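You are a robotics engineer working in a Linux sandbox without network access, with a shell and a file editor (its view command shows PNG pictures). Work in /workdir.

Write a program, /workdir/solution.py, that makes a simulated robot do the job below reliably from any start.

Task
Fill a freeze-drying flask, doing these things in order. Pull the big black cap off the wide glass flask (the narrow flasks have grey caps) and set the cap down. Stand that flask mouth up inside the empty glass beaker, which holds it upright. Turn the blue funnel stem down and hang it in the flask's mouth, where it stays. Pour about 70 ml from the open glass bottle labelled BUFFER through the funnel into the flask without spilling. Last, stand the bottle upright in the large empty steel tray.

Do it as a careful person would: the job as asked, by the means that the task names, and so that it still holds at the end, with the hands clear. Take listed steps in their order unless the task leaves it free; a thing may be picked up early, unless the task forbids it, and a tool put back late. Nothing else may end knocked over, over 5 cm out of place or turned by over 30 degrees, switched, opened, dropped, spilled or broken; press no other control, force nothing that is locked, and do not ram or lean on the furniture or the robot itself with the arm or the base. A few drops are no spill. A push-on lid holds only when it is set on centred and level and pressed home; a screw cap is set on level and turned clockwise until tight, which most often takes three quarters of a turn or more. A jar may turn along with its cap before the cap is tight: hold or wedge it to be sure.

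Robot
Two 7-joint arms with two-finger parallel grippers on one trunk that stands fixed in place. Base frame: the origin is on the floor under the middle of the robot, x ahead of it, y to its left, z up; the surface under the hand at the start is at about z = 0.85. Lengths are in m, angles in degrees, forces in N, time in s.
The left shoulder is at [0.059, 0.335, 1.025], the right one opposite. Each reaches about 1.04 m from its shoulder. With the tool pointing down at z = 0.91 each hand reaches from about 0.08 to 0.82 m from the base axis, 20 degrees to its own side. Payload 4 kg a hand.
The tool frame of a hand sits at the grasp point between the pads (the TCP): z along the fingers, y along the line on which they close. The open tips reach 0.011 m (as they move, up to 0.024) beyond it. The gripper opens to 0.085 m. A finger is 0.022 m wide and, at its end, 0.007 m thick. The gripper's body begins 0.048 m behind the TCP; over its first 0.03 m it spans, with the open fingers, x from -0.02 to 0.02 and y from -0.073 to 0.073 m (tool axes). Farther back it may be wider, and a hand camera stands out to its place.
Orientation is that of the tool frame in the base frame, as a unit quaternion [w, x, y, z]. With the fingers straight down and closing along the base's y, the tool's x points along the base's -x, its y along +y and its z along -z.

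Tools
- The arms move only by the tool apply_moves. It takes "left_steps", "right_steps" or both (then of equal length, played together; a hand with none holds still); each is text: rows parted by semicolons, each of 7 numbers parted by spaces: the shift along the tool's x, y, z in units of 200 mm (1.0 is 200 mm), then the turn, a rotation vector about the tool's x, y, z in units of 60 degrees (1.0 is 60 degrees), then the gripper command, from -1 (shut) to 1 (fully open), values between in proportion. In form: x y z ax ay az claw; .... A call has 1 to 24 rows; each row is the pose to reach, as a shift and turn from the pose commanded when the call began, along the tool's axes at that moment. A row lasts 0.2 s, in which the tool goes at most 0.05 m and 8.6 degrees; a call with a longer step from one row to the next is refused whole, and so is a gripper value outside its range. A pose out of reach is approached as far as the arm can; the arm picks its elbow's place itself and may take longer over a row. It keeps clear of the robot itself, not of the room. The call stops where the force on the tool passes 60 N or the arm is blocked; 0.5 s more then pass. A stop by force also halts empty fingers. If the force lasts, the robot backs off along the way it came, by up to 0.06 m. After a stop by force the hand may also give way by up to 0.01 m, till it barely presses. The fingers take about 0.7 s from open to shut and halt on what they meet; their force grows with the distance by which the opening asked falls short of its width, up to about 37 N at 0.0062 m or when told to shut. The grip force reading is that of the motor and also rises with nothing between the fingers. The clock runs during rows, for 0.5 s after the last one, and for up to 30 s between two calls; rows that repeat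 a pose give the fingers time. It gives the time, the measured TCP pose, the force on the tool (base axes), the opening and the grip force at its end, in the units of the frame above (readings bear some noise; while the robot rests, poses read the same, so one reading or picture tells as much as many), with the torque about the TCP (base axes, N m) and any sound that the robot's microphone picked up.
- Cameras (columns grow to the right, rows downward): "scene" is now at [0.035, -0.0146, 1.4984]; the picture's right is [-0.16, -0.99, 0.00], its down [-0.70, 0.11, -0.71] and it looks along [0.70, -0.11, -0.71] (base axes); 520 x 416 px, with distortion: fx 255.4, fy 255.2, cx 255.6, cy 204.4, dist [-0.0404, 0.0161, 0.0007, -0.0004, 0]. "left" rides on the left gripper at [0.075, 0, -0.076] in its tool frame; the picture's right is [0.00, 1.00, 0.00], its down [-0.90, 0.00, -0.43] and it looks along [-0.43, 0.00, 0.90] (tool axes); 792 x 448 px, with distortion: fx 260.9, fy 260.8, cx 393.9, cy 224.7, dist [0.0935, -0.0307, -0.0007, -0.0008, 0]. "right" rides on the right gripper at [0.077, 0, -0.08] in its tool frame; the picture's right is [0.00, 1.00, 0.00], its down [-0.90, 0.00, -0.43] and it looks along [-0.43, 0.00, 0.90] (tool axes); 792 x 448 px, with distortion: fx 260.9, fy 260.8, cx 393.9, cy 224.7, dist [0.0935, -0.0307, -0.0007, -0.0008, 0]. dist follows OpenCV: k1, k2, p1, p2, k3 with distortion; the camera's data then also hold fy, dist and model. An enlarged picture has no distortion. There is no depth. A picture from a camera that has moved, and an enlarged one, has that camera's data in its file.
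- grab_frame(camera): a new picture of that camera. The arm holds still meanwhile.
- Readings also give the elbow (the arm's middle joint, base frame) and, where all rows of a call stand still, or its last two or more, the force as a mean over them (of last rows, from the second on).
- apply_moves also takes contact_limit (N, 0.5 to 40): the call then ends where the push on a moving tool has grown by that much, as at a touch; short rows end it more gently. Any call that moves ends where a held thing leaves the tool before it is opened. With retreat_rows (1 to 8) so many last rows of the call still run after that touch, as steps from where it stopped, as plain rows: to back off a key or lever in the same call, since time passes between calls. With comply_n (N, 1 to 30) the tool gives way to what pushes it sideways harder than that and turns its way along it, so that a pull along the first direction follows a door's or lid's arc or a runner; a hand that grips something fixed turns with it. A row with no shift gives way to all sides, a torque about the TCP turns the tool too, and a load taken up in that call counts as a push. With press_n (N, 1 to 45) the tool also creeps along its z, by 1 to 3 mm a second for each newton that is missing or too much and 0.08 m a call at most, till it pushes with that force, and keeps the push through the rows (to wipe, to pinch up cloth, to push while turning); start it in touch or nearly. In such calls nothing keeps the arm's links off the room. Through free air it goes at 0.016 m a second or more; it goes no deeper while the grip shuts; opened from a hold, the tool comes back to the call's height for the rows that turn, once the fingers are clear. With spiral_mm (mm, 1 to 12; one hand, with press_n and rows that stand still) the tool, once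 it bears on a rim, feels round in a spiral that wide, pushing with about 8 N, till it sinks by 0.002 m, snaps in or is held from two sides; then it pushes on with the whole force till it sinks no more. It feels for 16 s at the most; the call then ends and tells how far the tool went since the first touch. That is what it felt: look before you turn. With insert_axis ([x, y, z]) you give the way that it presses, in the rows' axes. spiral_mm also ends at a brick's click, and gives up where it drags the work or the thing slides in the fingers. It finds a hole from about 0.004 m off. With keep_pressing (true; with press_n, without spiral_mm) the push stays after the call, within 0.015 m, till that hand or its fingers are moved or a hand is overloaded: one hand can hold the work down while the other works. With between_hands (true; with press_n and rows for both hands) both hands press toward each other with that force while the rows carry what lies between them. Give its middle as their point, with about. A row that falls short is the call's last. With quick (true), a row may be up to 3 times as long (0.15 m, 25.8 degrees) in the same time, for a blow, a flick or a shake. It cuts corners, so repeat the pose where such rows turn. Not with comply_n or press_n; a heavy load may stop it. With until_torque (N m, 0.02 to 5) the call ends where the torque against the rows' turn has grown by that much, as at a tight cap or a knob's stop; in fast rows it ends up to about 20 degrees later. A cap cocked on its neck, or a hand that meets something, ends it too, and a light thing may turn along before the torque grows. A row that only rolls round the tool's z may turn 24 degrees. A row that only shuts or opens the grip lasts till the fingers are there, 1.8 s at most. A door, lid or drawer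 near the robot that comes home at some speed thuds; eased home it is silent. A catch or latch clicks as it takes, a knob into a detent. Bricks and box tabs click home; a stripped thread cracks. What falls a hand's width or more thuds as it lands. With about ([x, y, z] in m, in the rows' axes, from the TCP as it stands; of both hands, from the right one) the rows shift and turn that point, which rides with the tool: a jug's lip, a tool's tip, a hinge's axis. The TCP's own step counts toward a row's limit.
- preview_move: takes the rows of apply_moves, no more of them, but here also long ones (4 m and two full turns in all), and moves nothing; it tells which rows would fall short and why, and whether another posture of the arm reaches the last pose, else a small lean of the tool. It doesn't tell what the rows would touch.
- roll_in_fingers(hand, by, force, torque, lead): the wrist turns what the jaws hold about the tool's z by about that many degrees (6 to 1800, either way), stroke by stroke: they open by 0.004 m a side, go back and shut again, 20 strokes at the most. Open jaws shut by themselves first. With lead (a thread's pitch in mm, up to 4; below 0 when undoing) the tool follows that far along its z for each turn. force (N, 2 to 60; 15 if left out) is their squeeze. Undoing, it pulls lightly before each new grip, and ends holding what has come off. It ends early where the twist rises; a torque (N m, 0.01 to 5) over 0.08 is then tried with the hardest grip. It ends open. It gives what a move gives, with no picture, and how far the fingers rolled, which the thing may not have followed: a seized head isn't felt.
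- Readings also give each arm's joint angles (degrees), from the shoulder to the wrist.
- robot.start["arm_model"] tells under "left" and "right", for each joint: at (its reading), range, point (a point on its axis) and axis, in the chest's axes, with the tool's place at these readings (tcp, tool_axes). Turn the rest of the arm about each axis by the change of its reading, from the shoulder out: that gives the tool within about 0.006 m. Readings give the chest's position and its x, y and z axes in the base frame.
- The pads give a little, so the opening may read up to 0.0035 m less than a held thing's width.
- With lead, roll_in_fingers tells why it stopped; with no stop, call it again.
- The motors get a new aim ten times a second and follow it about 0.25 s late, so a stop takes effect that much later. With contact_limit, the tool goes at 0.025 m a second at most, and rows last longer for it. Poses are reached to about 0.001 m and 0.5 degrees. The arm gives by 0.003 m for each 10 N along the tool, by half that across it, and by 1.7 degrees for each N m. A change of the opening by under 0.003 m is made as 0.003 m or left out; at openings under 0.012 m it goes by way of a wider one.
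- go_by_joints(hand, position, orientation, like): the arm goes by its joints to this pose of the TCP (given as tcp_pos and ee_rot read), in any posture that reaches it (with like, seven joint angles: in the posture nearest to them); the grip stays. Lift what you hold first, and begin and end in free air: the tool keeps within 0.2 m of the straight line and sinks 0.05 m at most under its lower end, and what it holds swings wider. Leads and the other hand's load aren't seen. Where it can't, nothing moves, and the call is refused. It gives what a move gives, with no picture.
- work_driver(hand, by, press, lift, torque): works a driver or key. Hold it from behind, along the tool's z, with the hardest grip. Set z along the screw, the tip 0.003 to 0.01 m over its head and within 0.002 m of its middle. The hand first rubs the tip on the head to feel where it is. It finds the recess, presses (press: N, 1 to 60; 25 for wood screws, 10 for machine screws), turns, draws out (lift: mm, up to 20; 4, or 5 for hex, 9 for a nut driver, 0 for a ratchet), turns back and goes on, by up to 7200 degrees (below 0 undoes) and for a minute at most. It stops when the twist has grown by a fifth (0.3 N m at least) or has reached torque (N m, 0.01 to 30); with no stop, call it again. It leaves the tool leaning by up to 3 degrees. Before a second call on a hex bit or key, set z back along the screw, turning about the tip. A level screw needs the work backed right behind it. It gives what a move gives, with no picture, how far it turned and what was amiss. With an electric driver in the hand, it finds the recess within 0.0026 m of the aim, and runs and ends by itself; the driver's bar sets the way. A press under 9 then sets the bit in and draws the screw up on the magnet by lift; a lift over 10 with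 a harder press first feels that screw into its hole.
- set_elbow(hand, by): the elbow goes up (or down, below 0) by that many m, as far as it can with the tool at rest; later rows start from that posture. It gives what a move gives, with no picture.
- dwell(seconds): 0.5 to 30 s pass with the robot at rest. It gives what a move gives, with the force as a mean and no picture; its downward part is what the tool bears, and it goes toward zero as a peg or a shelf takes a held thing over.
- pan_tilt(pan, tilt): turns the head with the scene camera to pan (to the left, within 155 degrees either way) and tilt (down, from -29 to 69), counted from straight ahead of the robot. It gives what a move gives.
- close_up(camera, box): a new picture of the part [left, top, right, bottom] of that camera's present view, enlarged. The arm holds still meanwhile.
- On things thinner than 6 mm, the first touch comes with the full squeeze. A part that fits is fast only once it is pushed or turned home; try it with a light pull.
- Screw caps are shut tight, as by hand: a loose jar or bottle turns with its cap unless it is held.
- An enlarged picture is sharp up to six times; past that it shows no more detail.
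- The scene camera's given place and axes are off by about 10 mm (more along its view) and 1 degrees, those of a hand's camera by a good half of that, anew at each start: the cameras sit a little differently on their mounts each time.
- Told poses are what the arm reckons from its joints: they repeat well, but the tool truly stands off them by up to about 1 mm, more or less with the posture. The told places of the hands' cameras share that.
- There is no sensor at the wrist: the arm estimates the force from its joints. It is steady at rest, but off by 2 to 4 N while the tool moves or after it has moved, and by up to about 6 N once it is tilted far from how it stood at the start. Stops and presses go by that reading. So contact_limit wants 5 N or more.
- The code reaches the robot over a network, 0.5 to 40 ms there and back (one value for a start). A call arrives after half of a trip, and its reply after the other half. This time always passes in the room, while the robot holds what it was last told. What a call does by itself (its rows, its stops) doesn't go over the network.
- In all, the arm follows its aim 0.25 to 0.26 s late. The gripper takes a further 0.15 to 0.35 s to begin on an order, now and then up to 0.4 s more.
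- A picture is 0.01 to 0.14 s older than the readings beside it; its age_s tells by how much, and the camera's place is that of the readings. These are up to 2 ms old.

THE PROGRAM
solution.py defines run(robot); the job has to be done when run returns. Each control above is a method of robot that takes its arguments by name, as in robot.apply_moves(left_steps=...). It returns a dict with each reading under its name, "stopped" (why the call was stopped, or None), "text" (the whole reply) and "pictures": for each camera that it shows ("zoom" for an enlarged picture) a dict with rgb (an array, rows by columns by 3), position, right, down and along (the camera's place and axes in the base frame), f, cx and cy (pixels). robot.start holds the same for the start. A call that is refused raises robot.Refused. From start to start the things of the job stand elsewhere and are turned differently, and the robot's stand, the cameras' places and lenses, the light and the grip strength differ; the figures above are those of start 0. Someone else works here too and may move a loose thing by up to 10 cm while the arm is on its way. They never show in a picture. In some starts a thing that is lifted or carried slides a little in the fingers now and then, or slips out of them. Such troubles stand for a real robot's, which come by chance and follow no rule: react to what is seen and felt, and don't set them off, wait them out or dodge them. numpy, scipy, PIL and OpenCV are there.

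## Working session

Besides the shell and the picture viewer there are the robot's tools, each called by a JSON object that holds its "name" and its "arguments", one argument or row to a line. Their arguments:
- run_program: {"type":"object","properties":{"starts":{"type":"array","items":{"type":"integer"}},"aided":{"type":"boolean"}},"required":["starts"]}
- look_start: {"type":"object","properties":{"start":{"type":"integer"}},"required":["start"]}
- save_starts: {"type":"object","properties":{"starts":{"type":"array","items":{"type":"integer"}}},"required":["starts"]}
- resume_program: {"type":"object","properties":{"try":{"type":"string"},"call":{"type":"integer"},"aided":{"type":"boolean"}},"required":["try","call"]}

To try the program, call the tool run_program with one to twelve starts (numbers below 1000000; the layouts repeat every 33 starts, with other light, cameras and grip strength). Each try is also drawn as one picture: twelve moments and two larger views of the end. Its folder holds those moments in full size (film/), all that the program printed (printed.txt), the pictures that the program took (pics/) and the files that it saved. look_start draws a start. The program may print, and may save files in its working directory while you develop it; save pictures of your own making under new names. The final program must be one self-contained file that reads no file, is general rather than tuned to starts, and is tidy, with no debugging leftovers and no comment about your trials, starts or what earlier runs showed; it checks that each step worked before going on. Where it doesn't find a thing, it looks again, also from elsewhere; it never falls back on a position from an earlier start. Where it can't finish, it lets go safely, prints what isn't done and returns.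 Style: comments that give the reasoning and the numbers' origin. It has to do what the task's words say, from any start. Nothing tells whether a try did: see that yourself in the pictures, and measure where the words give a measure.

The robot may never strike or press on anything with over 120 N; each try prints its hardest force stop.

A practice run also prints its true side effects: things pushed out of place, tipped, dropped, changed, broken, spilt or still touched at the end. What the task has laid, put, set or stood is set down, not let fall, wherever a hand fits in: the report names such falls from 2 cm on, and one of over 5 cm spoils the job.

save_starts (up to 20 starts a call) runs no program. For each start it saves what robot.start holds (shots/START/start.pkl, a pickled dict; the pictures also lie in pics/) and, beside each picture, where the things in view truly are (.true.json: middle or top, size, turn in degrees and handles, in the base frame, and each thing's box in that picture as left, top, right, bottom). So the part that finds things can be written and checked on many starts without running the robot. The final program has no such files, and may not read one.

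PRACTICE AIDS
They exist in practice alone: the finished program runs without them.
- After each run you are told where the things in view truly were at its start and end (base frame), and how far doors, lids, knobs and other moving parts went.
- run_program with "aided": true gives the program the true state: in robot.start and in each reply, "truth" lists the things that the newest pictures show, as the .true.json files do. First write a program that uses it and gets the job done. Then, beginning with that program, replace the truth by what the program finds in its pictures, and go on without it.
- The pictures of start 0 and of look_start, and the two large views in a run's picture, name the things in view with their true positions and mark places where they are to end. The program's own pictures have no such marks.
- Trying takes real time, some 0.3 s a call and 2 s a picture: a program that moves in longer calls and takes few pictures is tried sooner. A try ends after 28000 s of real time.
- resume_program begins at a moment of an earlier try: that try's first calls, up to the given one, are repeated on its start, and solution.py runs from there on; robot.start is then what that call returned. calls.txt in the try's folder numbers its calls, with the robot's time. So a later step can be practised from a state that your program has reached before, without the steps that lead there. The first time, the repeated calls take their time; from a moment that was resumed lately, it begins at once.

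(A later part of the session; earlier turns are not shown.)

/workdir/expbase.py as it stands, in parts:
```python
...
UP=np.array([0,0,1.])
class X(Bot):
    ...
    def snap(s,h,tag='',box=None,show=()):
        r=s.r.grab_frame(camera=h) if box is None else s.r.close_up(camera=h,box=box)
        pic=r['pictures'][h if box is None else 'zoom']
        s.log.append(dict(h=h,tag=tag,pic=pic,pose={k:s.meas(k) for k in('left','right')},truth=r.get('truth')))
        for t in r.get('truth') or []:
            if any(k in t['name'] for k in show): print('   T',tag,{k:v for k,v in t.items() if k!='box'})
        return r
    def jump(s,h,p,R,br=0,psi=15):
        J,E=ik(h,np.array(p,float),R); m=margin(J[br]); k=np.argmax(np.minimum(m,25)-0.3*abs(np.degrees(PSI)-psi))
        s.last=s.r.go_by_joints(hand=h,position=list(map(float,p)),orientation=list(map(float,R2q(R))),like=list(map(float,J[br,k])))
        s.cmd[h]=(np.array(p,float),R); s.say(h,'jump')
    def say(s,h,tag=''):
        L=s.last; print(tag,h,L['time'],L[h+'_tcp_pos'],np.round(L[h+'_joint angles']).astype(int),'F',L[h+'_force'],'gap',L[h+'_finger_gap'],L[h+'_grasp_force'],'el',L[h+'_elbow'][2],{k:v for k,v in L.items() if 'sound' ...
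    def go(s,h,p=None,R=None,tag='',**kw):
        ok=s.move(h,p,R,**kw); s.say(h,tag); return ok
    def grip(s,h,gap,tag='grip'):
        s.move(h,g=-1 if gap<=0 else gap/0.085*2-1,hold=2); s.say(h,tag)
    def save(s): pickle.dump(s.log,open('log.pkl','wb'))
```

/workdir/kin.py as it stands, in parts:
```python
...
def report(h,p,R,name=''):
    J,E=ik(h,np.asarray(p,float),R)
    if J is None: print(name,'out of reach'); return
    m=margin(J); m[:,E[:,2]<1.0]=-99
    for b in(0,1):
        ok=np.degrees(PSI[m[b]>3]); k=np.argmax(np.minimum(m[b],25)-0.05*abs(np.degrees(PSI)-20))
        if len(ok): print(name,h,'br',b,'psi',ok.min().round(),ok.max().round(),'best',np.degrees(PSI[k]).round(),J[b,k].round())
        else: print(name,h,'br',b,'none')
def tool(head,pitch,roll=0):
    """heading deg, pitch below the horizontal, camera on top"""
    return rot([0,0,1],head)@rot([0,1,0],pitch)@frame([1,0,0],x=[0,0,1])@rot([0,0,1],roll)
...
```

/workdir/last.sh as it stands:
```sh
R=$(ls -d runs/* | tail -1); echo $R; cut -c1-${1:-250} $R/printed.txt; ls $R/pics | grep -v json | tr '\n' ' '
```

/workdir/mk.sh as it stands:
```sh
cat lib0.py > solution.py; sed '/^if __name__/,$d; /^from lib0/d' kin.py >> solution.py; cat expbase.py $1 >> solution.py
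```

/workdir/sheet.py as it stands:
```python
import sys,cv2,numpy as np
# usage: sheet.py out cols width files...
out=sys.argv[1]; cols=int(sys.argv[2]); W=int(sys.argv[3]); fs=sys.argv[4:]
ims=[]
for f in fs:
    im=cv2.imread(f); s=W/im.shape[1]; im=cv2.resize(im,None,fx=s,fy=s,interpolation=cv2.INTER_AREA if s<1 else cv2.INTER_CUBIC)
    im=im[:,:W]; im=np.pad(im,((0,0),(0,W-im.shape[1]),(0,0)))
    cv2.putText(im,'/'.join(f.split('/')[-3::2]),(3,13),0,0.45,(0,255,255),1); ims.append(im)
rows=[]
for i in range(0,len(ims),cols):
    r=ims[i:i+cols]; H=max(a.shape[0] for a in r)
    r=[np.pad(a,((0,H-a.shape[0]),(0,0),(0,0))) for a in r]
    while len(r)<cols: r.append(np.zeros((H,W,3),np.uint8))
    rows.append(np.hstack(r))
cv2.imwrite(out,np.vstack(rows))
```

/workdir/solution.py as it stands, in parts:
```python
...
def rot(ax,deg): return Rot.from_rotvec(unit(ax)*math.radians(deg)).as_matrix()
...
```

```bash
cd /workdir; sh last.sh 170 | head -52; ls runs/005_start0/pics | grep -v json | tr '\n' ' '
```

```text
runs/005_start0
jump right 3.8 [0.4802, -0.2502, 1.2002] [-54  34 -42  88 -54  93 114] F [0.2, -0.7, 0.4] gap 0.0853 0.0 el 1.3751 {}
jump left 12.6 [0.6641, 0.1164, 1.1143] [  6  30 -22  62  11  66   1] F [0.4, -0.8, 0.6] gap 0.0853 0.0 el 1.3911 {}
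   T far {'name': 'wide glass flask', 'centre': [0.76, 0.07, 0.885], 'size': [0.059, 0.059, 0.119], 'yaw': -116.0, 'tilt': 87, 'foot_top_z': [0.848, 0.922]}
   T far {'name': 'black flask cap', 'centre': [0.828, 0.037, 0.89], 'size': [0.069, 0.069, 0.054], 'yaw': -116.0, 'tilt': 87, 'foot_top_z': [0.849, 0.931]}
   T far {'name': 'narrow glass flask', 'centre': [0.865, 0.134, 0.875], 'size': [0.035, 0.035, 0.155], 'yaw': -95.0, 'tilt': 87, 'foot_top_z': [0.85, 0.899]}
   T far {'name': 'narrow glass flask', 'centre': [0.858, 0.178, 0.875], 'size': [0.035, 0.035, 0.151], 'yaw': -89.0, 'tilt': 87, 'foot_top_z': [0.85, 0.899]}
   T far {'name': 'narrow glass flask', 'centre': [0.857, 0.222, 0.875], 'size': [0.035, 0.035, 0.151], 'yaw': -83.0, 'tilt': 87, 'foot_top_z': [0.85, 0.899]}
 left 14.3 [0.7321, 0.0832, 0.9509] [  9  45 -20  64  16  48  -3] F [-0.9, 0.0, -0.1] gap 0.0763 0.0 el 1.3239 {}
   T near {'name': 'wide glass flask', 'centre': [0.76, 0.07, 0.885], 'size': [0.059, 0.059, 0.119], 'yaw': -116.0, 'tilt': 87, 'foot_top_z': [0.848, 0.922]}
   T near {'name': 'black flask cap', 'centre': [0.828, 0.037, 0.89], 'size': [0.069, 0.069, 0.054], 'yaw': -116.0, 'tilt': 87, 'foot_top_z': [0.849, 0.931]}
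   T near {'name': 'narrow glass flask', 'centre': [0.865, 0.134, 0.875], 'size': [0.035, 0.035, 0.155], 'yaw': -95.0, 'tilt': 87, 'foot_top_z': [0.85, 0.899]}
   T near {'name': 'narrow glass flask', 'centre': [0.887, 0.093, 0.875], 'size': [0.035, 0.035, 0.157], 'yaw': -99.0, 'tilt': 87, 'foot_top_z': [0.85, 0.899]}
   T near {'name': 'narrow glass flask', 'centre': [0.858, 0.178, 0.875], 'size': [0.035, 0.035, 0.151], 'yaw': -89.0, 'tilt': 87, 'foot_top_z': [0.85, 0.899]}
   T near {'name': 'narrow glass flask', 'centre': [0.857, 0.222, 0.875], 'size': [0.035, 0.035, 0.151], 'yaw': -83.0, 'tilt': 87, 'foot_top_z': [0.85, 0.899]}
   T near {'name': 'grey flask cap', 'centre': [0.952, 0.128, 0.88], 'size': [0.05, 0.05, 0.043], 'yaw': -95.0, 'tilt': 87, 'foot_top_z': [0.85, 0.91]}
 left 15.7 [0.7594, 0.0703, 0.888] [ 11  52 -18  61  17  44  -3] F [0.9, -0.2, 1.3] gap 0.0763 0.0 el 1.2829 {}
grip left 17.8 [0.7589, 0.0703, 0.8879] [ 11  52 -18  61  17  44  -3] F [-1.7, 1.2, 0.0] gap 0.058 36.7 el 1.2831 {}
 left 19.0 [0.7595, 0.0701, 0.937] [ 11  50 -19  57  16  50  -2] F [1.1, -1.4, -2.8] gap 0.058 36.1 el 1.2969 {}
   T lift {'name': 'wide glass flask', 'centre': [0.76, 0.07, 0.935], 'size': [0.059, 0.059, 0.119], 'yaw': -116.0, 'tilt': 87, 'foot_top_z': [0.898, 0.972]}
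   T lift {'name': 'black flask cap', 'centre': [0.828, 0.037, 0.939], 'size': [0.069, 0.069, 0.054], 'yaw': -116.0, 'tilt': 87, 'foot_top_z': [0.898, 0.98]}
   T lift {'name': 'narrow glass flask', 'centre': [0.865, 0.134, 0.875], 'size': [0.035, 0.035, 0.155], 'yaw': -95.0, 'tilt': 87, 'foot_top_z': [0.85, 0.899]}
   T lift {'name': 'narrow glass flask', 'centre': [0.887, 0.093, 0.875], 'size': [0.035, 0.035, 0.157], 'yaw': -99.0, 'tilt': 87, 'foot_top_z': [0.85, 0.899]}
   T lift {'name': 'narrow glass flask', 'centre': [0.858, 0.178, 0.875], 'size': [0.035, 0.035, 0.151], 'yaw': -89.0, 'tilt': 87, 'foot_top_z': [0.85, 0.899]}
   T lift {'name': 'narrow glass flask', 'centre': [0.857, 0.222, 0.875], 'size': [0.035, 0.035, 0.151], 'yaw': -83.0, 'tilt': 87, 'foot_top_z': [0.851, 0.899]}
   T lift {'name': 'grey flask cap', 'centre': [0.952, 0.128, 0.88], 'size': [0.05, 0.05, 0.043], 'yaw': -95.0, 'tilt': 87, 'foot_top_z': [0.85, 0.91]}
   T lift {'name': 'grey flask cap', 'centre': [0.974, 0.081, 0.88], 'size': [0.05, 0.05, 0.043], 'yaw': -99.0, 'tilt': 87, 'foot_top_z': [0.85, 0.91]}
   T lift {'name': 'grey flask cap', 'centre': [0.943, 0.181, 0.88], 'size': [0.05, 0.05, 0.043], 'yaw': -89.0, 'tilt': 87, 'foot_top_z': [0.85, 0.91]}
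 left 20.8 [0.679, 0.0702, 1.0872] [ 12  34 -20  59  13  64  -4] F [-1.8, -0.2, -1.6] gap 0.058 37.0 el 1.374 {}
 left 23.3 [0.4801, 0.05, 1.13] [-47  58 -90 101  -9  38  76] F [0.6, 2.7, -3.4] gap 0.058 36.6 el 1.2509 {}
axis [ 1.64330250e-16 -6.42787610e-01  7.66044443e-01] [0.48       0.08571409 1.08311028]
 right 24.6 [0.48, -0.0931, 1.2155] [-42  28 -48  96 -63  75 113] F [2.0, -1.7, 0.2] gap 0.0853 0.0 el 1.3968 {}
   T cap {'name': 'wide glass flask', 'centre': [0.48, 0.047, 1.128], 'size': [0.059, 0.059, 0.119], 'yaw': 173.0, 'tilt': 40, 'foot_top_z': [1.061, 1.196]}
   T cap {'name': 'black flask cap', 'centre': [0.48, -0.001, 1.187], 'size': [0.069, 0.069, 0.054], 'yaw': 173.0, 'tilt': 40, 'foot_top_z': [1.141, 1.233]}
 right 26.0 [0.4799, -0.0136, 1.2016] [-32  29 -49  99 -67  63 115] F [-0.1, -1.4, 0.1] gap 0.0853 0.1 el 1.394 {}
grip right 27.9 [0.4802, -0.0139, 1.2018] [-32  29 -49  99 -68  63 115] F [2.1, -1.4, 0.6] gap 0.0353 36.9 el 1.394 {}
 left 27.9 [0.4802, 0.0497, 1.1297] [-47  58 -90 101  -9  38  76] F [-2.0, 1.7, -4.3] gap 0.058 36.4 el 1.2521 {}
pull right 28.7 [0.4794, -0.0159, 1.2039] [-32  29 -49  99 -67  64 114] F [1.4, 1.8, -5.0] gap 0.0353 37.1 el 1.3951 {}
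 left 28.7 [0.4793, 0.048, 1.1316] [-47  58 -90 101 -10  38  76] F [-2.0, -0.8, 0.7] gap 0.058 36.3 el 1.253 {}
pull right 29.4 [0.4789, -0.0175, 1.2063] [-33  29 -49  98 -67  64 114] F [1.6, 5.7, -8.4] gap 0.0353 36.1 el 1.396 {}
 left 29.4 [0.4787, 0.0461, 1.1337] [-46  58 -90 101 -10  38  76] F [-3.1, -4.2, 5.4] gap 0.058 36.8 el 1.2528 {}
pull right 30.1 [0.48, -0.024, 1.2135] [-34  28 -49  98 -67  66 113] F [1.2, -1.3, -0.4] gap 0.0353 36.7 el 1.3979 {'heard': 'pop'}
 left 30.1 [0.48, 0.0499, 1.1298] [-47  58 -90 101  -9  38  76] F [-2.7, 2.2, -0.8] gap 0.058 36.5 el 1.251 {'heard': 'pop'}
pull right 30.9 [0.4803, -0.0263, 1.2172] [-34  28 -49  97 -66  66 112] F [1.2, -0.3, 0.5] gap 0.0353 36.5 el 1.3991 {}
 left 30.9 [0.4802, 0.05, 1.1297] [-47  58 -90 101  -9  38  76] F [-2.6, 2.2, -0.9] gap 0.058 36.0 el 1.251 {}
pull right 31.6 [0.4797, -0.0299, 1.2208] [-34  28 -49  97 -66  67 112] F [0.9, -0.7, 0.1] gap 0.0353 36.9 el 1.4001 {}
 left 31.6 [0.4801, 0.05, 1.1297] [-47  58 -90 101  -9  38  76] F [-2.5, 2.1, -0.6] gap 0.058 36.1 el 1.251 {}
pull right 32.3 [0.4801, -0.0335, 1.2247] [-35  27 -49  96 -66  68 111] F [1.8, -1.8, -0.6] gap 0.0353 36.9 el 1.4009 {}
 left 32.3 [0.4801, 0.05, 1.1297] [-47  58 -90 101  -9  38  76] F [-2.7, 1.0, 0.2] gap 0.058 36.6 el 1.251 {}
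 right 33.0 [0.4805, -0.0526, 1.2474] [-37  26 -49  94 -65  72 108] F [1.8, -0.8, -1.3] gap 0.0353 36.1 el 1.4061 {}
   T off {'name': 'wide glass flask', 'centre': [0.48, 0.047, 1.128], 'size': [0.059, 0.059, 0.119], 'yaw': 173.0, 'tilt': 40, 'foot_top_z': [1.061, 1.196]}
   T off {'name': 'black flask cap', 'centre': [0.48, -0.04, 1.232], 'size': [0.069, 0.069, 0.054], 'yaw': 173.0, 'tilt': 40, 'foot_top_z': [1.186, 1.278]}
000_left.png 000_right.png 000_scene.png 004_left.png 006_left.png 008_left.png 012_left.png 017_right.png 018_left.png 019_zoom.png 022_right.png 031_right.png 032_left.png 033_zoom.png 039_right.png 043_right.png 045_right.png 049_right.png 050_left.png 051_zoom.png 053_right.png 056_right.png 057_left.png 060_left.png 061_right.png 065_right.png 066_left.png 067_zoom.png 069_right.png 074_right.png 075_zoom.png 
```

```bash
cd /workdir; P=runs/005_start0/pics; python3 sheet.py tmp/a.png 3 600 $P/006_left.png $P/017_right.png $P/018_left.png $P/049_right.png $P/050_left.png $P/056_right.png $P/060_left.png $P/065_right.png $P/066_left.png $P/019_zoom.png $P/051_zoom.png $P/075_zoom.png; sed -n 53,75p runs/005_start0/printed.txt | grep -v narrow | cut -c1-150
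```

```text
elbow right 36.0 [0.5497, -0.1997, 1.2] [-49   2 -38 105 -63  52  88] F [-0.5, -1.1, -1.0] gap 0.0346 37.0 el 1.445 {}
 right 38.1 [0.6799, -0.0999, 0.9994] [ 28  27  11  94 -16  19  13] F [-0.5, 0.0, -0.2] gap 0.0346 36.7 el 1.398 {}
 right 39.2 [0.6796, -0.1001, 0.9144] [ 23  34   3 100 -18   5  16] F [-0.1, 0.9, -0.8] gap 0.0346 36.4 el 1.3721 {}
   T capdown {'name': 'wide glass flask', 'centre': [0.48, 0.047, 1.129], 'size': [0.059, 0.059, 0.119], 'yaw': 173.0, 'tilt': 40, 'foot_top_z': [1.06
   T capdown {'name': 'black flask cap', 'centre': [0.679, -0.101, 0.894], 'size': [0.069, 0.069, 0.054], 'yaw': 96.0, 'tilt': 0, 'foot_top_z': [0.867
   T capdown {'name': 'cap', 'centre': [0.63, -0.37, 0.863], 'size': [0.047, 0.047, 0.026], 'yaw': -90.0, 'tilt': 0, 'foot_top_z': [0.85, 0.876]}
   T capdown {'name': 'grey flask cap', 'centre': [0.974, 0.081, 0.88], 'size': [0.05, 0.05, 0.043], 'yaw': -99.0, 'tilt': 87, 'foot_top_z': [0.85, 0.
STOP stopped in row 3 (right hand): the force on the tool changed by as much as was asked; the commanded pose now lies on the row's line, as far along
touch right 40.8 [0.68, -0.0994, 0.9014] [ 22  36   2 101 -18   3  17] F [-0.6, 1.4, 1.3] gap 0.0346 37.1 el 1.366 {}
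grip right 42.7 [0.6799, -0.1001, 0.9011] [ 22  36   2 101 -18   3  17] F [0.3, 1.5, 1.1] gap 0.0853 0.0 el 1.3658 {}
   T capdown {'name': 'wide glass flask', 'centre': [0.48, 0.047, 1.129], 'size': [0.059, 0.059, 0.119], 'yaw': 173.0, 'tilt': 40, 'foot_top_z': [1.06
   T capdown {'name': 'black flask cap', 'centre': [0.679, -0.1, 0.881], 'size': [0.069, 0.069, 0.054], 'yaw': 96.0, 'tilt': 0, 'foot_top_z': [0.854, 
   T capdown {'name': 'cap', 'centre': [0.63, -0.37, 0.863], 'size': [0.047, 0.047, 0.026], 'yaw': -90.0, 'tilt': 0, 'foot_top_z': [0.85, 0.876]}
   T capdown {'name': 'grey flask cap', 'centre': [0.974, 0.081, 0.88], 'size': [0.05, 0.05, 0.043], 'yaw': -99.0, 'tilt': 87, 'foot_top_z': [0.85, 0.
 right 43.8 [0.6804, -0.1, 0.9992] [ 27  27  10  94 -15  20  13] F [0.4, 0.8, -0.7] gap 0.0853 0.0 el 1.398 {}
   T capdown {'name': 'wide glass flask', 'centre': [0.48, 0.047, 1.128], 'size': [0.059, 0.059, 0.119], 'yaw': 173.0, 'tilt': 40, 'foot_top_z': [1.06
   T capdown {'name': 'black flask cap', 'centre': [0.679, -0.1, 0.881], 'size': [0.069, 0.069, 0.054], 'yaw': 96.0, 'tilt': 0, 'foot_top_z': [0.854, 
```

View /workdir/tmp/a.png

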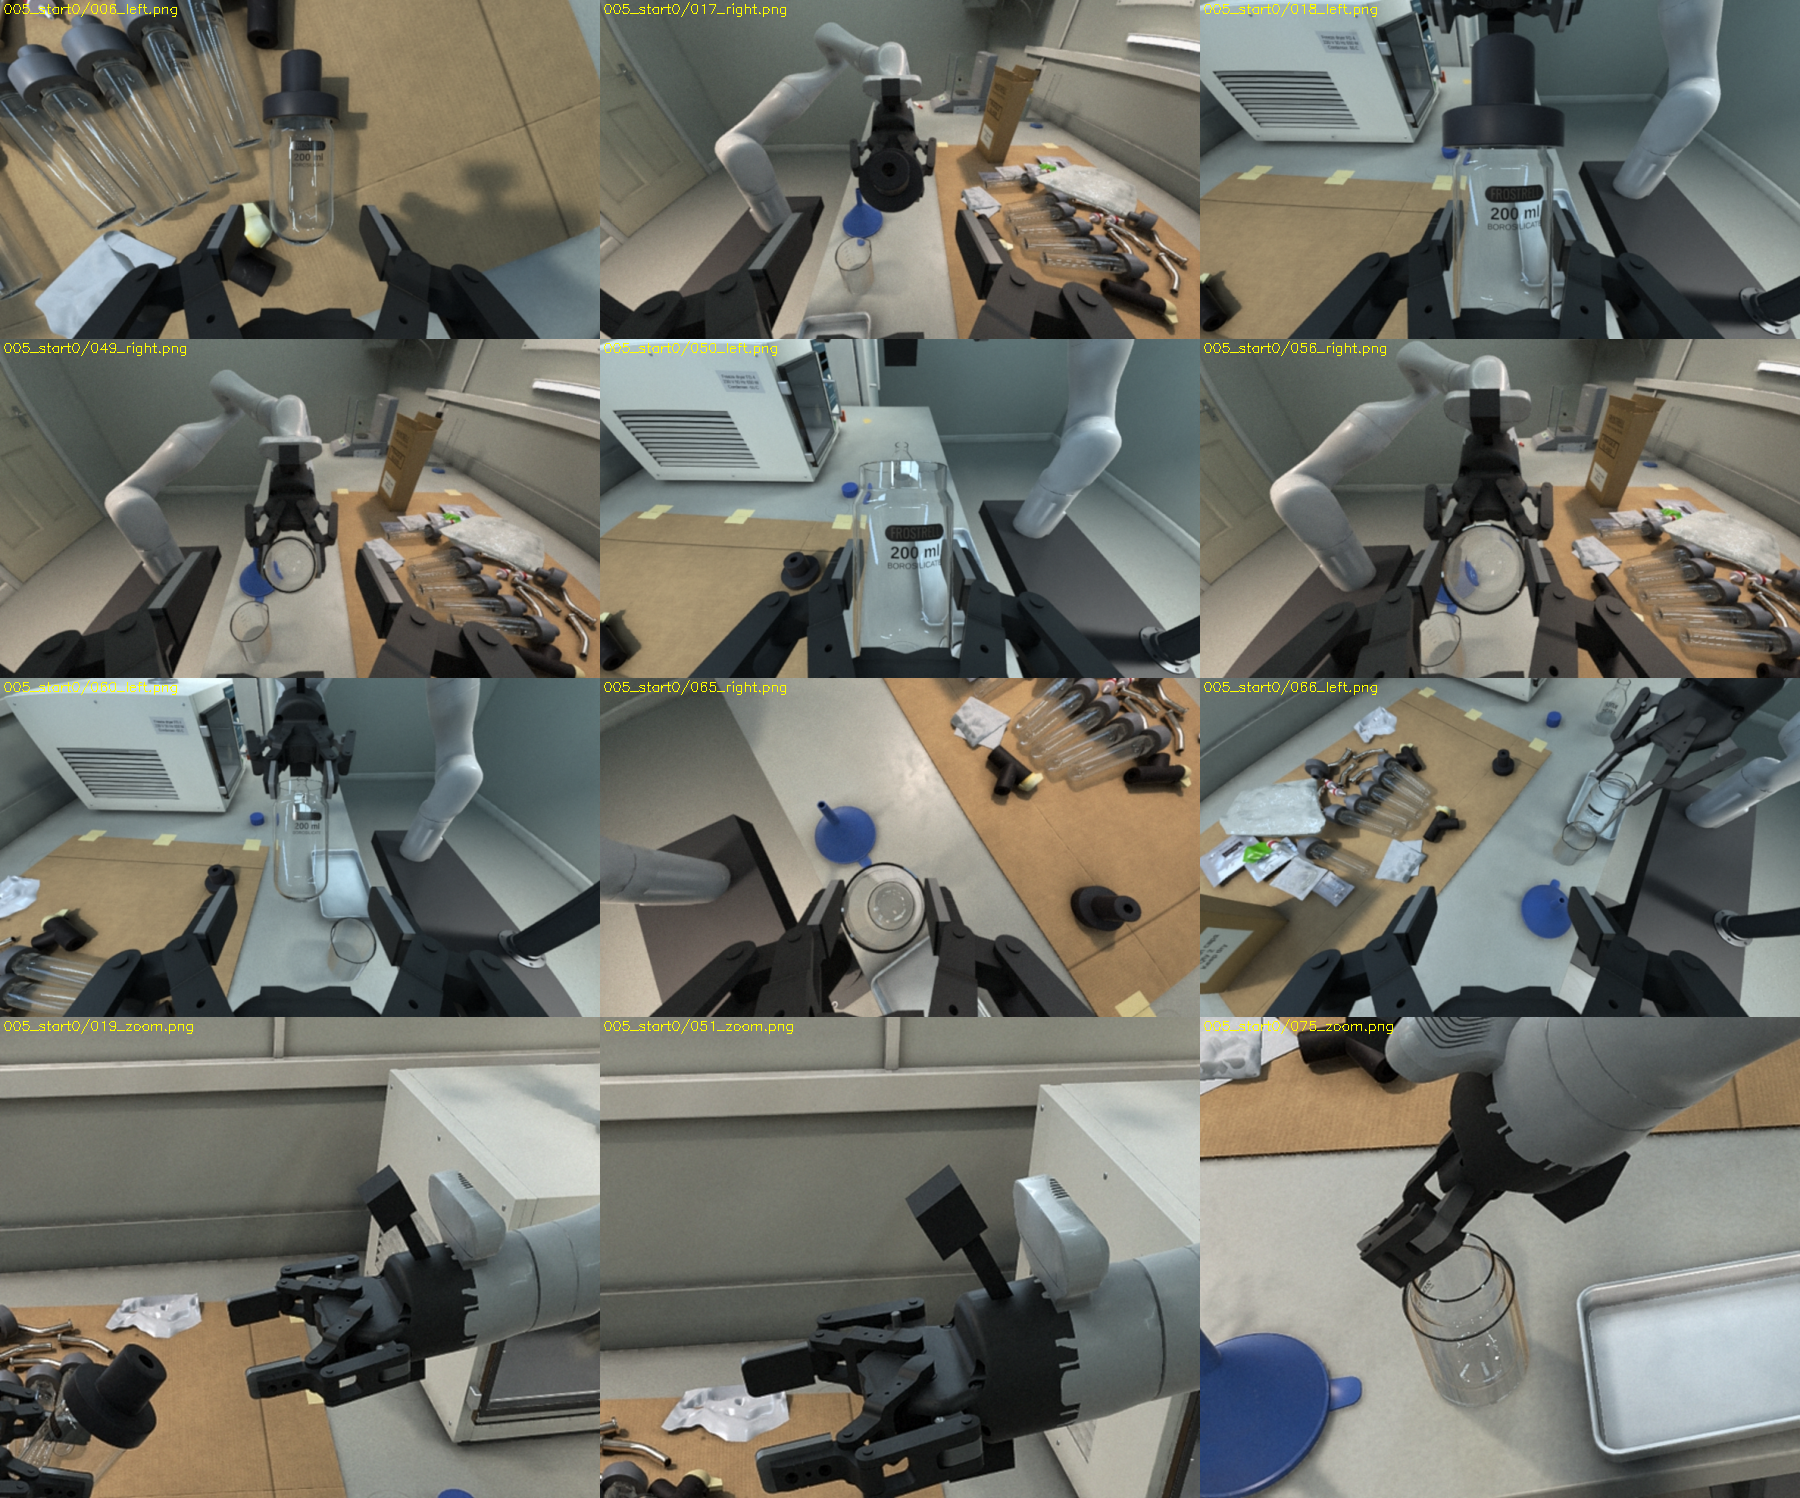

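```bash
cd /workdir
tail -5 runs/005_start0/calls.txt; python3 - <<'E'
from kin import *
np.set_printoptions(precision=3,suppress=True,linewidth=200)
report('left',[.382,.228,.955],tool(-45,50),'stem')
report('left',[.48,.10,1.15],tool(-50,0,-90),'hand')
report('left',[.50,.10,1.15],tool(-50,20,-90),'hand')
report('right',[.45,0,1.15],tool(53,0),'hand')
for hd in(60,90,120):
  for r in(90,-90): report('right',[.395,.02,1.02],tool(hd,53,r),f'hang {hd} {r}')
for hd in(0,30,60): report('right',[.474,-.416,.91],tool(hd,30),f'bottle {hd}')
for hd in(30,60,90):
  for r in(85,-85): 
    R=rot(rot([0,0,1],hd)@[1,0,0],r)@tool(hd,30); report('right',np.array([.395,.07,1.08])-rot(rot([0,0,1],hd)@[1,0,0],r)@[0,0,0.09],R,f'pour {hd} {r}')
E
```

```text
61 62.0 s apply_moves
62 63.5 s apply_moves
63 64.6 s apply_moves
64 64.6 s grab_frame
65 64.6 s close_up
stem left br 0 none
stem left br 1 none
hand left br 0 none
hand left br 1 none
hand left br 0 psi -70.0 160.0 best 20.0 [-80.  15. -95. 127. -99.  26.  38.]
hand left br 1 psi -70.0 160.0 best 20.0 [ -80.   15.  -95.  127.   81.  -26. -142.]
hand right br 0 none
hand right br 1 none
hang 60 90 right br 0 psi -100.0 125.0 best 20.0 [-23.  16. -74. 118.  19.  22. -91.]
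hang 60 90 right br 1 psi -35.0 125.0 best 25.0 [ -25.   20.  -80.  118. -149.  -24.   78.]
hang 60 -90 right br 0 psi -35.0 125.0 best 20.0 [-23.  16. -74. 118.  19.  22.  89.]
hang 60 -90 right br 1 psi -100.0 125.0 best 25.0 [ -25.   20.  -80.  118. -149.  -24. -102.]
hang 90 90 right br 0 psi -75.0 140.0 best 20.0 [-14.  21. -53. 107. -21.  40. -20.]
hang 90 90 right br 1 psi -75.0 140.0 best 55.0 [ -28.   43.  -91.  107. -148.  -43.  112.]
hang 90 -90 right br 0 psi -75.0 140.0 best 30.0 [-22.  27. -68. 107.  -6.  38. 146.]
hang 90 -90 right br 1 psi -75.0 140.0 best 10.0 [  1.  16. -31. 107. 146. -44.  -8.]
hang 120 90 right br 0 psi -60.0 140.0 best 20.0 [ -0.  30. -38.  90. -21.  65.   6.]
hang 120 90 right br 1 psi -60.0 140.0 best -20.0 [  48.   30.   38.   90.  127.  -85. -148.]
hang 120 -90 right br 0 psi -60.0 140.0 best -20.0 [  48.   30.   38.   90.  -53.   85. -148.]
hang 120 -90 right br 1 psi -60.0 140.0 best 10.0 [ 11.  27. -20.  90. 150. -69.  14.]
bottle 0 right br 0 none
bottle 0 right br 1 none
bottle 30 right br 0 psi -55.0 100.0 best 55.0 [ -96.   59.  -71.  137. -126.    5. -156.]
bottle 30 right br 1 psi -55.0 100.0 best 20.0 [-75.  38. -33. 137.  85. -39.  -9.]
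bottle 60 right br 0 psi -45.0 100.0 best 20.0 [-68.  45. -29. 111. -47.  57. 140.]
bottle 60 right br 1 psi -45.0 100.0 best 20.0 [-68.  45. -29. 111. 133. -57. -40.]
pour 30 85 right br 0 none
pour 30 85 right br 1 none
pour 30 -85 right br 0 psi -100.0 30.0 best 15.0 [ 58.  35. -27. 128. 103.  98. -72.]
pour 30 -85 right br 1 psi -100.0 30.0 best 15.0 [ 58.  35. -27. 128. -77. -98. 108.]
pour 60 85 right br 0 psi -35.0 105.0 best 20.0 [   1.   35.  -36.  135. -119.   63.   91.]
pour 60 85 right br 1 psi -35.0 105.0 best 20.0 [  1.  35. -36. 135.  61. -63. -89.]
pour 60 -85 right br 0 none
pour 60 -85 right br 1 none
pour 90 85 right br 0 psi -20.0 100.0 best 20.0 [ -2.  42. -30. 111. -71.  76.  59.]
pour 90 85 right br 1 psi -20.0 100.0 best 20.0 [  -2.   42.  -30.  111.  109.  -76. -121.]
pour 90 -85 right br 0 psi -70.0 105.0 best 20.0 [  -0.   35.  -36.  133. -149.   63.  -86.]
pour 90 -85 right br 1 psi -70.0 105.0 best 20.0 [ -0.  35. -36. 133.  31. -63.  94.]
```

```bash
cd /workdir; cat > exp4.py <<'E'
def run(robot):
    b=X(robot); S=('funnel',)
    try:
        b.go('right',[0.42,-0.1,1.17],tool(60,50))
        R=tool(-20,90); c=np.array([.382,.228,.85]); p=c+UP*0.102
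        b.jump('left',p+UP*0.2,R); b.snap('left','far',show=S)
        b.go('left',p+UP*0.06,g=0.2); b.snap('left','near',show=S)
        b.go('left',p,step=0.02); b.grip('left',0); b.snap('left','at')
        b.go('left',p+UP*0.05,step=0.02); b.snap('left','lift',show=S)
        b.go('left',p+UP*0.25)
        b.jump('right',[0.48,-0.15,1.17],tool(73,0))
        R=tool(-70,0); p=np.array([0.52,0.16,1.17]); b.jump('left',p,R)
        m=R[:,2]; c=p+m*0.102; n=rot(UP,-90)@m
        Rr=tool(73,0); pr=c+n*0.0555-m*0.003+Rr[:,2]*0.006
        b.go('right',pr-Rr[:,2]*0.08,Rr,g=0.0); b.snap('right','rim',show=S); b.snap('left','rim'); b.snap('scene','rim',[100,40,330,200])
        b.go('right',pr,step=0.02); b.snap('right','rim'); b.grip('right',0); b.say('left'); b.snap('right','gripped',show=S)
        b.grip('left',0.06); b.go('left',p-m*0.08); b.snap('left','given',show=S); b.snap('right','given')
        lc=Rr.T@(c-pr); print('m in right',Rr.T@m,lc)
        b.go('left',[0.48,0.34,1.17],tool(-80,20))
        Rh=tool(80,53,90); print('m',Rh@Rr.T@m)
        ph=np.array([.395,.070,1.0225])-Rh@lc
        b.go('right',[0.45,0.0,1.2]);b.jump('right',ph+UP*0.11,Rh); b.snap('right','over',show=S); b.snap('left','over')
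        b.go('right',ph+UP*0.012,step=0.015); b.snap('right','in',show=S); b.snap('left','in',[246,100,546,400])
        b.go('right',ph-UP*0.01,contact_limit=5,step=0.01,tag='touch'); b.snap('left','in',[246,100,546,400],show=S+('wide','beaker'))
        b.grip('right',0.02); b.go('right',b.cmd['right'][0]-Rh[:,2]*0.06,step=0.02); b.snap('right','hung',show=S+('wide','beaker')); b.snap('left','hung',[246,100,546,400])
        b.go('right',[0.42,-0.1,1.18],g=1)
    finally: b.save()
E
sh mk.sh exp4.py
```

```text
(no output)
```

{"name": "resume_program", "arguments": {
  "try": "005_start0",
  "call": 63,
  "aided": true
}}

```text
start 0: the program ran to its end; ended at 119 s after 40 calls; force stops 0; side effects: none; picture: runs/006_start0/film.png
truly, at the start (base frame, m): wide glass flask middle [0.76, 0.07, 0.885], turned -116.0 degrees; lab beaker middle [0.397, 0.073, 0.897], turned -139.0 degrees; funnel middle [0.383, 0.218, 0.912], turned -85.0 degrees; lab bottle middle [0.474, -0.416, 0.918], turned 4.0 degrees; steel instrument tray top [0.374, -0.105, 0.851], turned 92.0 degrees; steel instrument tray middle [0.374, -0.105, 0.861], turned 92.0 degrees; cap middle [0.63, -0.37, 0.863], turned -90.0 degrees
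truly, at the end (base frame, m): wide glass flask middle [0.395, 0.07, 0.914], turned 141.0 degrees; lab beaker middle [0.397, 0.072, 0.897], turned -138.0 degrees; funnel middle [0.366, 0.17, 0.874], turned -86.0 degrees; lab bottle middle [0.474, -0.416, 0.918], turned 4.0 degrees; steel instrument tray top [0.374, -0.105, 0.851], turned 92.0 degrees; steel instrument tray middle [0.374, -0.105, 0.861], turned 92.0 degrees; white tabbed stopper middle [0.706, 0.327, 0.863], turned 53.0 degrees; white tabbed stopper middle [0.713, 0.302, 0.862], turned -10.0 degrees; white tabbed stopper middle [0.718, 0.281, 0.865], turned 115.0 degrees; white tabbed stopper middle [0.726, 0.32, 0.863], turned -11.0 degrees; white tabbed stopper middle [0.734, 0.337, 0.863], turned 75.0 degrees; black flask cap middle [0.679, -0.1, 0.881], turned 96.0 degrees; white tabbed stopper middle [0.734, 0.304, 0.863], turned -8.0 degrees; white tabbed stopper middle [0.738, 0.285, 0.863], turned 72.0 degrees; small zip bag middle [0.741, 0.299, 0.86]; long-port rubber valve middle [0.713, 0.174, 0.869], turned -170.0 degrees
truly, parts that move: freeze dryer door turns from 0 (shut) to 115 (open) degrees: 0 at the start, 0 to 0 on the way, 0 at the end; valve knob turns from 0 (shut) to 180 (open) degrees: -0 at the start, -0 to -0 on the way, -0 at the end; valve knob turns from 0 (shut) to 180 (open) degrees: -0 at the start, -0 to -0 on the way, -0 at the end; valve knob turns from 0 (shut) to 180 (open) degrees: 0 at the start, 0 to 0 on the way, 0 at the end; front carton flap turns from 0 (shut) to 180 (open) degrees: 104 at the start, 104 to 104 on the way, 104 at the end
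.0605 0.0 el 1.3971 {}
m [-0.16692134 -0.94665797  0.27563736]
 right 100.8 [0.4501, 0.0002, 1.1997] [ -28   17  -42  125 -107   63  145] F [1.3, -1.3, -0.4] gap 0.0079 36.4 el 1.428 {}
jump right 111.5 [0.3986, 0.0915, 1.1801] [  4  15 -46  81 -11  58 -52] F [-0.3, -1.3, 0.9] gap 0.0079 36.6 el 1.4329 {}
   T over {'name': 'funnel', 'centre': [0.409, 0.124, 1.119], 'size': [0.135, 0.115, 0.125], 'yaw': 31.0, 'tilt': 112, 'foot_top_z': [1.017, 1.222]}
 right 113.4 [0.3982, 0.0916, 1.0814] [  4  18 -45  96 -12  41 -47] F [1.1, -0.6, 0.4] gap 0.0079 36.8 el 1.4268 {}
   T in {'name': 'funnel', 'centre': [0.408, 0.124, 1.021], 'size': [0.135, 0.115, 0.125], 'yaw': 31.0, 'tilt': 112, 'foot_top_z': [0.918, 1.124]}
STOP stopped in row 3 (right hand): the force on the tool changed by as much as was asked; the commanded pose now lies on the row's line, as far along as the tool got ["right joints allow a turn about the tool's z of: [140.0, -290.0]", "stopped in row 3 (right hand): the force on the tool changed by as much as was asked; the commanded pose now lies on the row's line, as far along as the tool got"]
touch right 114.9 [0.3985, 0.0928, 1.0725] [  4  18 -45  97 -12  40 -47] F [0.2, 0.7, 1.2] gap 0.0079 36.7 el 1.4251 {}
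   T in {'name': 'wide glass flask', 'centre': [0.395, 0.069, 0.914], 'size': [0.059, 0.059, 0.119], 'yaw': 141.0, 'tilt': 1, 'foot_top_z': [0.854, 0.974]}
   T in {'name': 'lab beaker', 'centre': [0.397, 0.072, 0.898], 'size': [0.075, 0.071, 0.095], 'yaw': -138.0, 'tilt': 0, 'foot_top_z': [0.85, 0.945]}
   T in {'name': 'funnel', 'centre': [0.409, 0.125, 1.012], 'size': [0.135, 0.115, 0.125], 'yaw': 31.0, 'tilt': 113, 'foot_top_z': [0.909, 1.114]}
grip right 116.4 [0.3984, 0.0921, 1.0726] [  4  18 -45  97 -12  40 -46] F [-0.2, -0.1, 0.1] gap 0.0194 0.2 el 1.425 {}
 right 117.5 [0.3924, 0.0556, 1.1201] [ -5  12 -47  95 -18  49 -41] F [0.7, 0.0, 2.2] gap 0.0194 0.0 el 1.4371 {}
   T hung {'name': 'wide glass flask', 'centre': [0.395, 0.07, 0.914], 'size': [0.059, 0.059, 0.119], 'yaw': 141.0, 'tilt': 0, 'foot_top_z': [0.854, 0.973]}
   T hung {'name': 'lab beaker', 'centre': [0.397, 0.072, 0.897], 'size': [0.075, 0.071, 0.095], 'yaw': -138.0, 'tilt': 0, 'foot_top_z': [0.85, 0.945]}
   T hung {'name': 'funnel', 'centre': [0.371, 0.237, 0.891], 'size': [0.135, 0.115, 0.125], 'yaw': -46.0, 'tilt': 113, 'foot_top_z': [0.796, 0.986]}
 right 119.1 [0.4209, -0.1018, 1.1801] [-29   4 -40  90 -33  75 -15] F [0.1, -0.3, 1.3] gap 0.0853 0.0 el 1.445 {}
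```

```bash
cd /workdir; sh last.sh 190 | head -24; ls runs/006_start0/pics | grep -v json | tr '\n' ' '; grep -n jump runs/006_start0/calls.txt; sed -n 84,96p runs/006_start0/calls.txt | tr '\n' ';'
```

```text
runs/006_start0
 right 66.3 [0.4199, -0.1008, 1.1686] [  4  -6  -7 103 -35  59  61] F [-0.2, -0.4, 0.7] gap 0.085 0.1 el 1.443 {}
jump left 70.5 [0.3819, 0.228, 1.1524] [-41  12 -72  82  11  94  -9] F [0.4, -0.6, 1.7] gap 0.0853 0.1 el 1.438 {}
   T far {'name': 'funnel', 'centre': [0.383, 0.218, 0.912], 'size': [0.135, 0.115, 0.125], 'yaw': -85.0, 'tilt': 0, 'foot_top_z': [0.85, 0.975]}
 left 72.0 [0.3818, 0.2284, 1.0117] [-37  17 -68 105  16  70 -15] F [0.2, 1.2, 0.6] gap 0.0511 0.0 el 1.4299 {}
   T near {'name': 'funnel', 'centre': [0.383, 0.218, 0.912], 'size': [0.135, 0.115, 0.125], 'yaw': -85.0, 'tilt': 0, 'foot_top_z': [0.85, 0.975]}
 left 73.4 [0.3818, 0.2274, 0.9521] [-31  21 -62 112  22  59 -21] F [0.9, 1.7, 1.5] gap 0.0511 0.0 el 1.4189 {}
grip left 75.1 [0.3819, 0.2278, 0.9521] [-31  21 -62 112  22  59 -21] F [0.8, 1.9, 1.4] gap 0.0184 36.6 el 1.4189 {}
 left 76.3 [0.3815, 0.2279, 1.0027] [-36  17 -67 106  17  68 -16] F [-0.7, 0.7, -2.0] gap 0.0184 37.3 el 1.4291 {}
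   T lift {'name': 'funnel', 'centre': [0.382, 0.218, 0.963], 'size': [0.135, 0.115, 0.125], 'yaw': -85.0, 'tilt': 0, 'foot_top_z': [0.901, 1.026]}
 left 77.8 [0.3819, 0.2284, 1.2025] [-37  12 -71  72  12 103 -10] F [-0.7, 0.5, -0.6] gap 0.0184 36.5 el 1.437 {}
jump right 82.6 [0.4803, -0.1503, 1.1697] [-44  25 -32 119 -84  78 140] F [1.0, -0.7, -0.8] gap 0.085 0.0 el 1.406 {}
jump left 91.3 [0.5201, 0.1598, 1.1701] [-43  28 -32 115 -85  75 139] F [-0.1, 2.9, -2.3] gap 0.0184 36.7 el 1.3981 {}
 right 92.7 [0.4797, -0.023, 1.1697] [ -28   25  -39  122 -102   63  148] F [1.6, -1.2, -0.4] gap 0.0428 0.0 el 1.4081 {}
   T rim {'name': 'funnel', 'centre': [0.525, 0.12, 1.174], 'size': [0.135, 0.115, 0.125], 'yaw': -160.0, 'tilt': 90, 'foot_top_z': [1.093, 1.255]}
 right 94.1 [0.5033, 0.0551, 1.1702] [ -16   30  -41  116 -112   54  153] F [1.2, -1.9, 0.0] gap 0.0428 0.1 el 1.393 {}
grip right 95.8 [0.5023, 0.0544, 1.1698] [ -16   30  -41  116 -111   54  153] F [-0.3, -1.7, 0.6] gap 0.0083 37.3 el 1.3928 {}
 left 95.8 [0.5206, 0.1597, 1.1699] [-43  28 -32 115 -85  75 139] F [0.8, 0.3, -1.2] gap 0.0184 36.9 el 1.3981 {}
   T gripped {'name': 'funnel', 'centre': [0.525, 0.12, 1.174], 'size': [0.135, 0.115, 0.125], 'yaw': -161.0, 'tilt': 91, 'foot_top_z': [1.094, 1.255]}
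grip left 97.6 [0.5197, 0.1595, 1.1696] [-43  28 -32 115 -85  75 139] F [-1.1, -0.8, -0.7] gap 0.0605 0.1 el 1.3981 {}
 left 98.5 [0.4926, 0.2352, 1.1702] [-52  28 -28 114 -77  85 137] F [-0.9, 2.7, -2.3] gap 0.0605 0.1 el 1.3991 {}
   T given {'name': 'funnel', 'centre': [0.532, 0.117, 1.174], 'size': [0.135, 0.115, 0.125], 'yaw': -166.0, 'tilt': 91, 'foot_top_z': [1.093, 1.255]}
m in right [ 0.          0.60181502 -0.79863551] [0.         0.04612972 0.02500483]
 left 99.7 [0.4796, 0.3399, 1.1697] [-54  28 -23  87 -53  98 118] F [-1.8, 2.6, -2.2] gap 0.0605 0.0 el 1.3971 {}
078_left.png 080_left.png 083_left.png 086_left.png 093_right.png 094_left.png 095_zoom.png 097_right.png 099_right.png 103_left.png 104_right.png 109_right.png 110_left.png 112_right.png 113_zoom.png 115_zoom.png 119_right.png 120_zoom.png 84 95.9 s grab_frame;85 97.6 s apply_moves;86 98.5 s apply_moves;87 98.5 s grab_frame;88 98.6 s grab_frame;89 99.7 s apply_moves;90 100.8 s apply_moves;91 111.5 s go_by_joints;92 111.5 s grab_frame;93 111.5 s grab_frame;94 113.4 s apply_moves;95 113.5 s grab_frame;96 113.5 s close_up;
```

```bash
cd /workdir
cat > exp5.py <<'E'
def run(robot):
    b=X(robot); S=('funnel',); b.g['right']=-1
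    try:
        ml=rot([1,0,0],6)@np.array([0,0.6018,-0.7986]); Rr=tool(73,0); print(Rr@ml)
        m=rot(UP,-76)@[1,0,0]; c=np.array([0.532,0.117,1.17])+m*0.0625+0*UP; ml=Rr.T@m; lc=Rr.T@(c-b.cmd['right'][0]); print(ml,lc)
        Rh=tool(80,math.degrees(math.asin(-ml[2])),-90); print('m',Rh@ml)
        ph=np.array([.395,.070,1.0225])-Rh@lc
        b.go('right',[0.45,0.0,1.2]);b.jump('right',ph+UP*0.11,Rh,br=1); b.snap('right','over',show=S); b.snap('left','over')
        b.go('right',ph+UP*0.015,step=0.015); b.snap('right','in',show=S); b.snap('left','in',[246,100,546,400])
        b.go('right',ph-UP*0.01,contact_limit=5,step=0.01,tag='touch'); b.snap('left','in',[246,100,546,400],show=S+('wide','beaker'))
        b.grip('right',0.024); b.go('right',b.cmd['right'][0]-Rh[:,2]*0.06,step=0.02); b.snap('right','hung',show=S+('wide','beaker')); b.snap('left','hung',[246,100,546,400])
        b.go('right',[0.42,-0.1,1.18],g=1)
    finally: b.save()
E
sh mk.sh exp5.py
```

```text
(no output)
```

{"name": "resume_program", "arguments": {
  "try": "006_start0",
  "call": 89,
  "aided": true
}}

```text
start 0: the program crashed; ended at 102 s after 2 calls; force stops 0; side effects: funnel is still touched; picture: runs/007_start0/film.png
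truly, at the start (base frame, m): wide glass flask middle [0.76, 0.07, 0.885], turned -116.0 degrees; lab beaker middle [0.397, 0.073, 0.897], turned -139.0 degrees; funnel middle [0.383, 0.218, 0.912], turned -85.0 degrees; lab bottle middle [0.474, -0.416, 0.918], turned 4.0 degrees; steel instrument tray top [0.374, -0.105, 0.851], turned 92.0 degrees; steel instrument tray middle [0.374, -0.105, 0.861], turned 92.0 degrees; cap middle [0.63, -0.37, 0.863], turned -90.0 degrees
truly, at the end (base frame, m): wide glass flask middle [0.395, 0.07, 0.914], turned 141.0 degrees; lab beaker middle [0.397, 0.072, 0.897], turned -138.0 degrees; funnel middle [0.479, 0.063, 1.204], turned -167.0 degrees; lab bottle middle [0.474, -0.416, 0.918], turned 4.0 degrees; steel instrument tray top [0.374, -0.105, 0.851], turned 92.0 degrees; steel instrument tray middle [0.374, -0.105, 0.861], turned 92.0 degrees; white tabbed stopper middle [0.706, 0.327, 0.863], turned 53.0 degrees; white tabbed stopper middle [0.713, 0.302, 0.862], turned -10.0 degrees; white tabbed stopper middle [0.718, 0.281, 0.865], turned 115.0 degrees; white tabbed stopper middle [0.726, 0.32, 0.863], turned -11.0 degrees; white tabbed stopper middle [0.734, 0.337, 0.863], turned 75.0 degrees; white tabbed stopper middle [0.734, 0.304, 0.863], turned -8.0 degrees; white tabbed stopper middle [0.738, 0.285, 0.863], turned 72.0 degrees; small zip bag middle [0.741, 0.299, 0.86]; black flask cap middle [0.679, -0.1, 0.881], turned 96.0 degrees; long-port rubber valve middle [0.713, 0.174, 0.869], turned -170.0 degrees
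truly, parts that move: valve knob turns from 0 (shut) to 180 (open) degrees: -0 at the start, -0 to -0 on the way, -0 at the end
[ 0.43836318 -0.89875632  0.        ]
[ 0.          0.51503807 -0.8571673 ] [0.0006     0.04118717 0.01516094]
m [ 9.07747106e-17 -1.12354724e-16  1.00000000e+00]
 right 101.8 [0.45, -0.0002, 1.2001] [ -28   17  -42  125 -106   62  145] F [-0.4, -1.0, 0.5] gap 0.0079 36.7 el 1.4279 {}
Traceback (most recent call last):
  File "solution.py", line 113, in run
    b.go('right',[0.45,0.0,1.2]);b.jump('right',ph+UP*0.11,Rh,br=1); b.snap('right','over',show=S); b.snap('left','over')
                                 ~~~~~~^^^^^^^^^^^^^^^^^^^^^^^^^^^^
  File "solution.py", line 97, in jump
    s.last=s.r.go_by_joints(hand=h,position=list(map(float,p)),orientation=list(map(float,R2q(R))),like=list(map(float,J[br,k])))
           ~~~~~~~~~~~~~~~~^^^^^^^^^^^^^^^^^^^^^^^^^^^^^^^^^^^^^^^^^^^^^^^^^^^^^^^^^^^^^^^^^^^^^^^^^^^^^^^^^^^^^^^^^^^^^^^^^^^^^^
Refused: it found no way there; nothing moved
```

```bash
cd /workdir; sh last.sh 190 | head -5; P=runs/006_start0/pics; Q=$(ls -d runs/* | tail -1)/pics; ls $Q | grep -v json | tr '\n' ' '; python3 sheet.py tmp/a.png 3 528 $P/080_left.png $P/093_right.png $P/094_left.png $P/099_right.png $P/103_left.png $(ls $Q/*.png | tail -7)
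```

```text
runs/007_start0
[ 0.43836318 -0.89875632  0.        ]
[ 0.          0.51503807 -0.8571673 ] [0.0006     0.04118717 0.01516094]
m [ 9.07747106e-17 -1.12354724e-16  1.00000000e+00]
 right 101.8 [0.45, -0.0002, 1.2001] [ -28   17  -42  125 -106   62  145] F [-0.4, -1.0, 0.5] gap 0.0079 36.7 el 1.4279 {}ls: cannot access 'runs/007_start0/pics': No such file or directory
ls: cannot access 'runs/007_start0/pics': No such file or directory
ls: cannot access 'runs/007_start0/pics/*.png': No such file or directory
```

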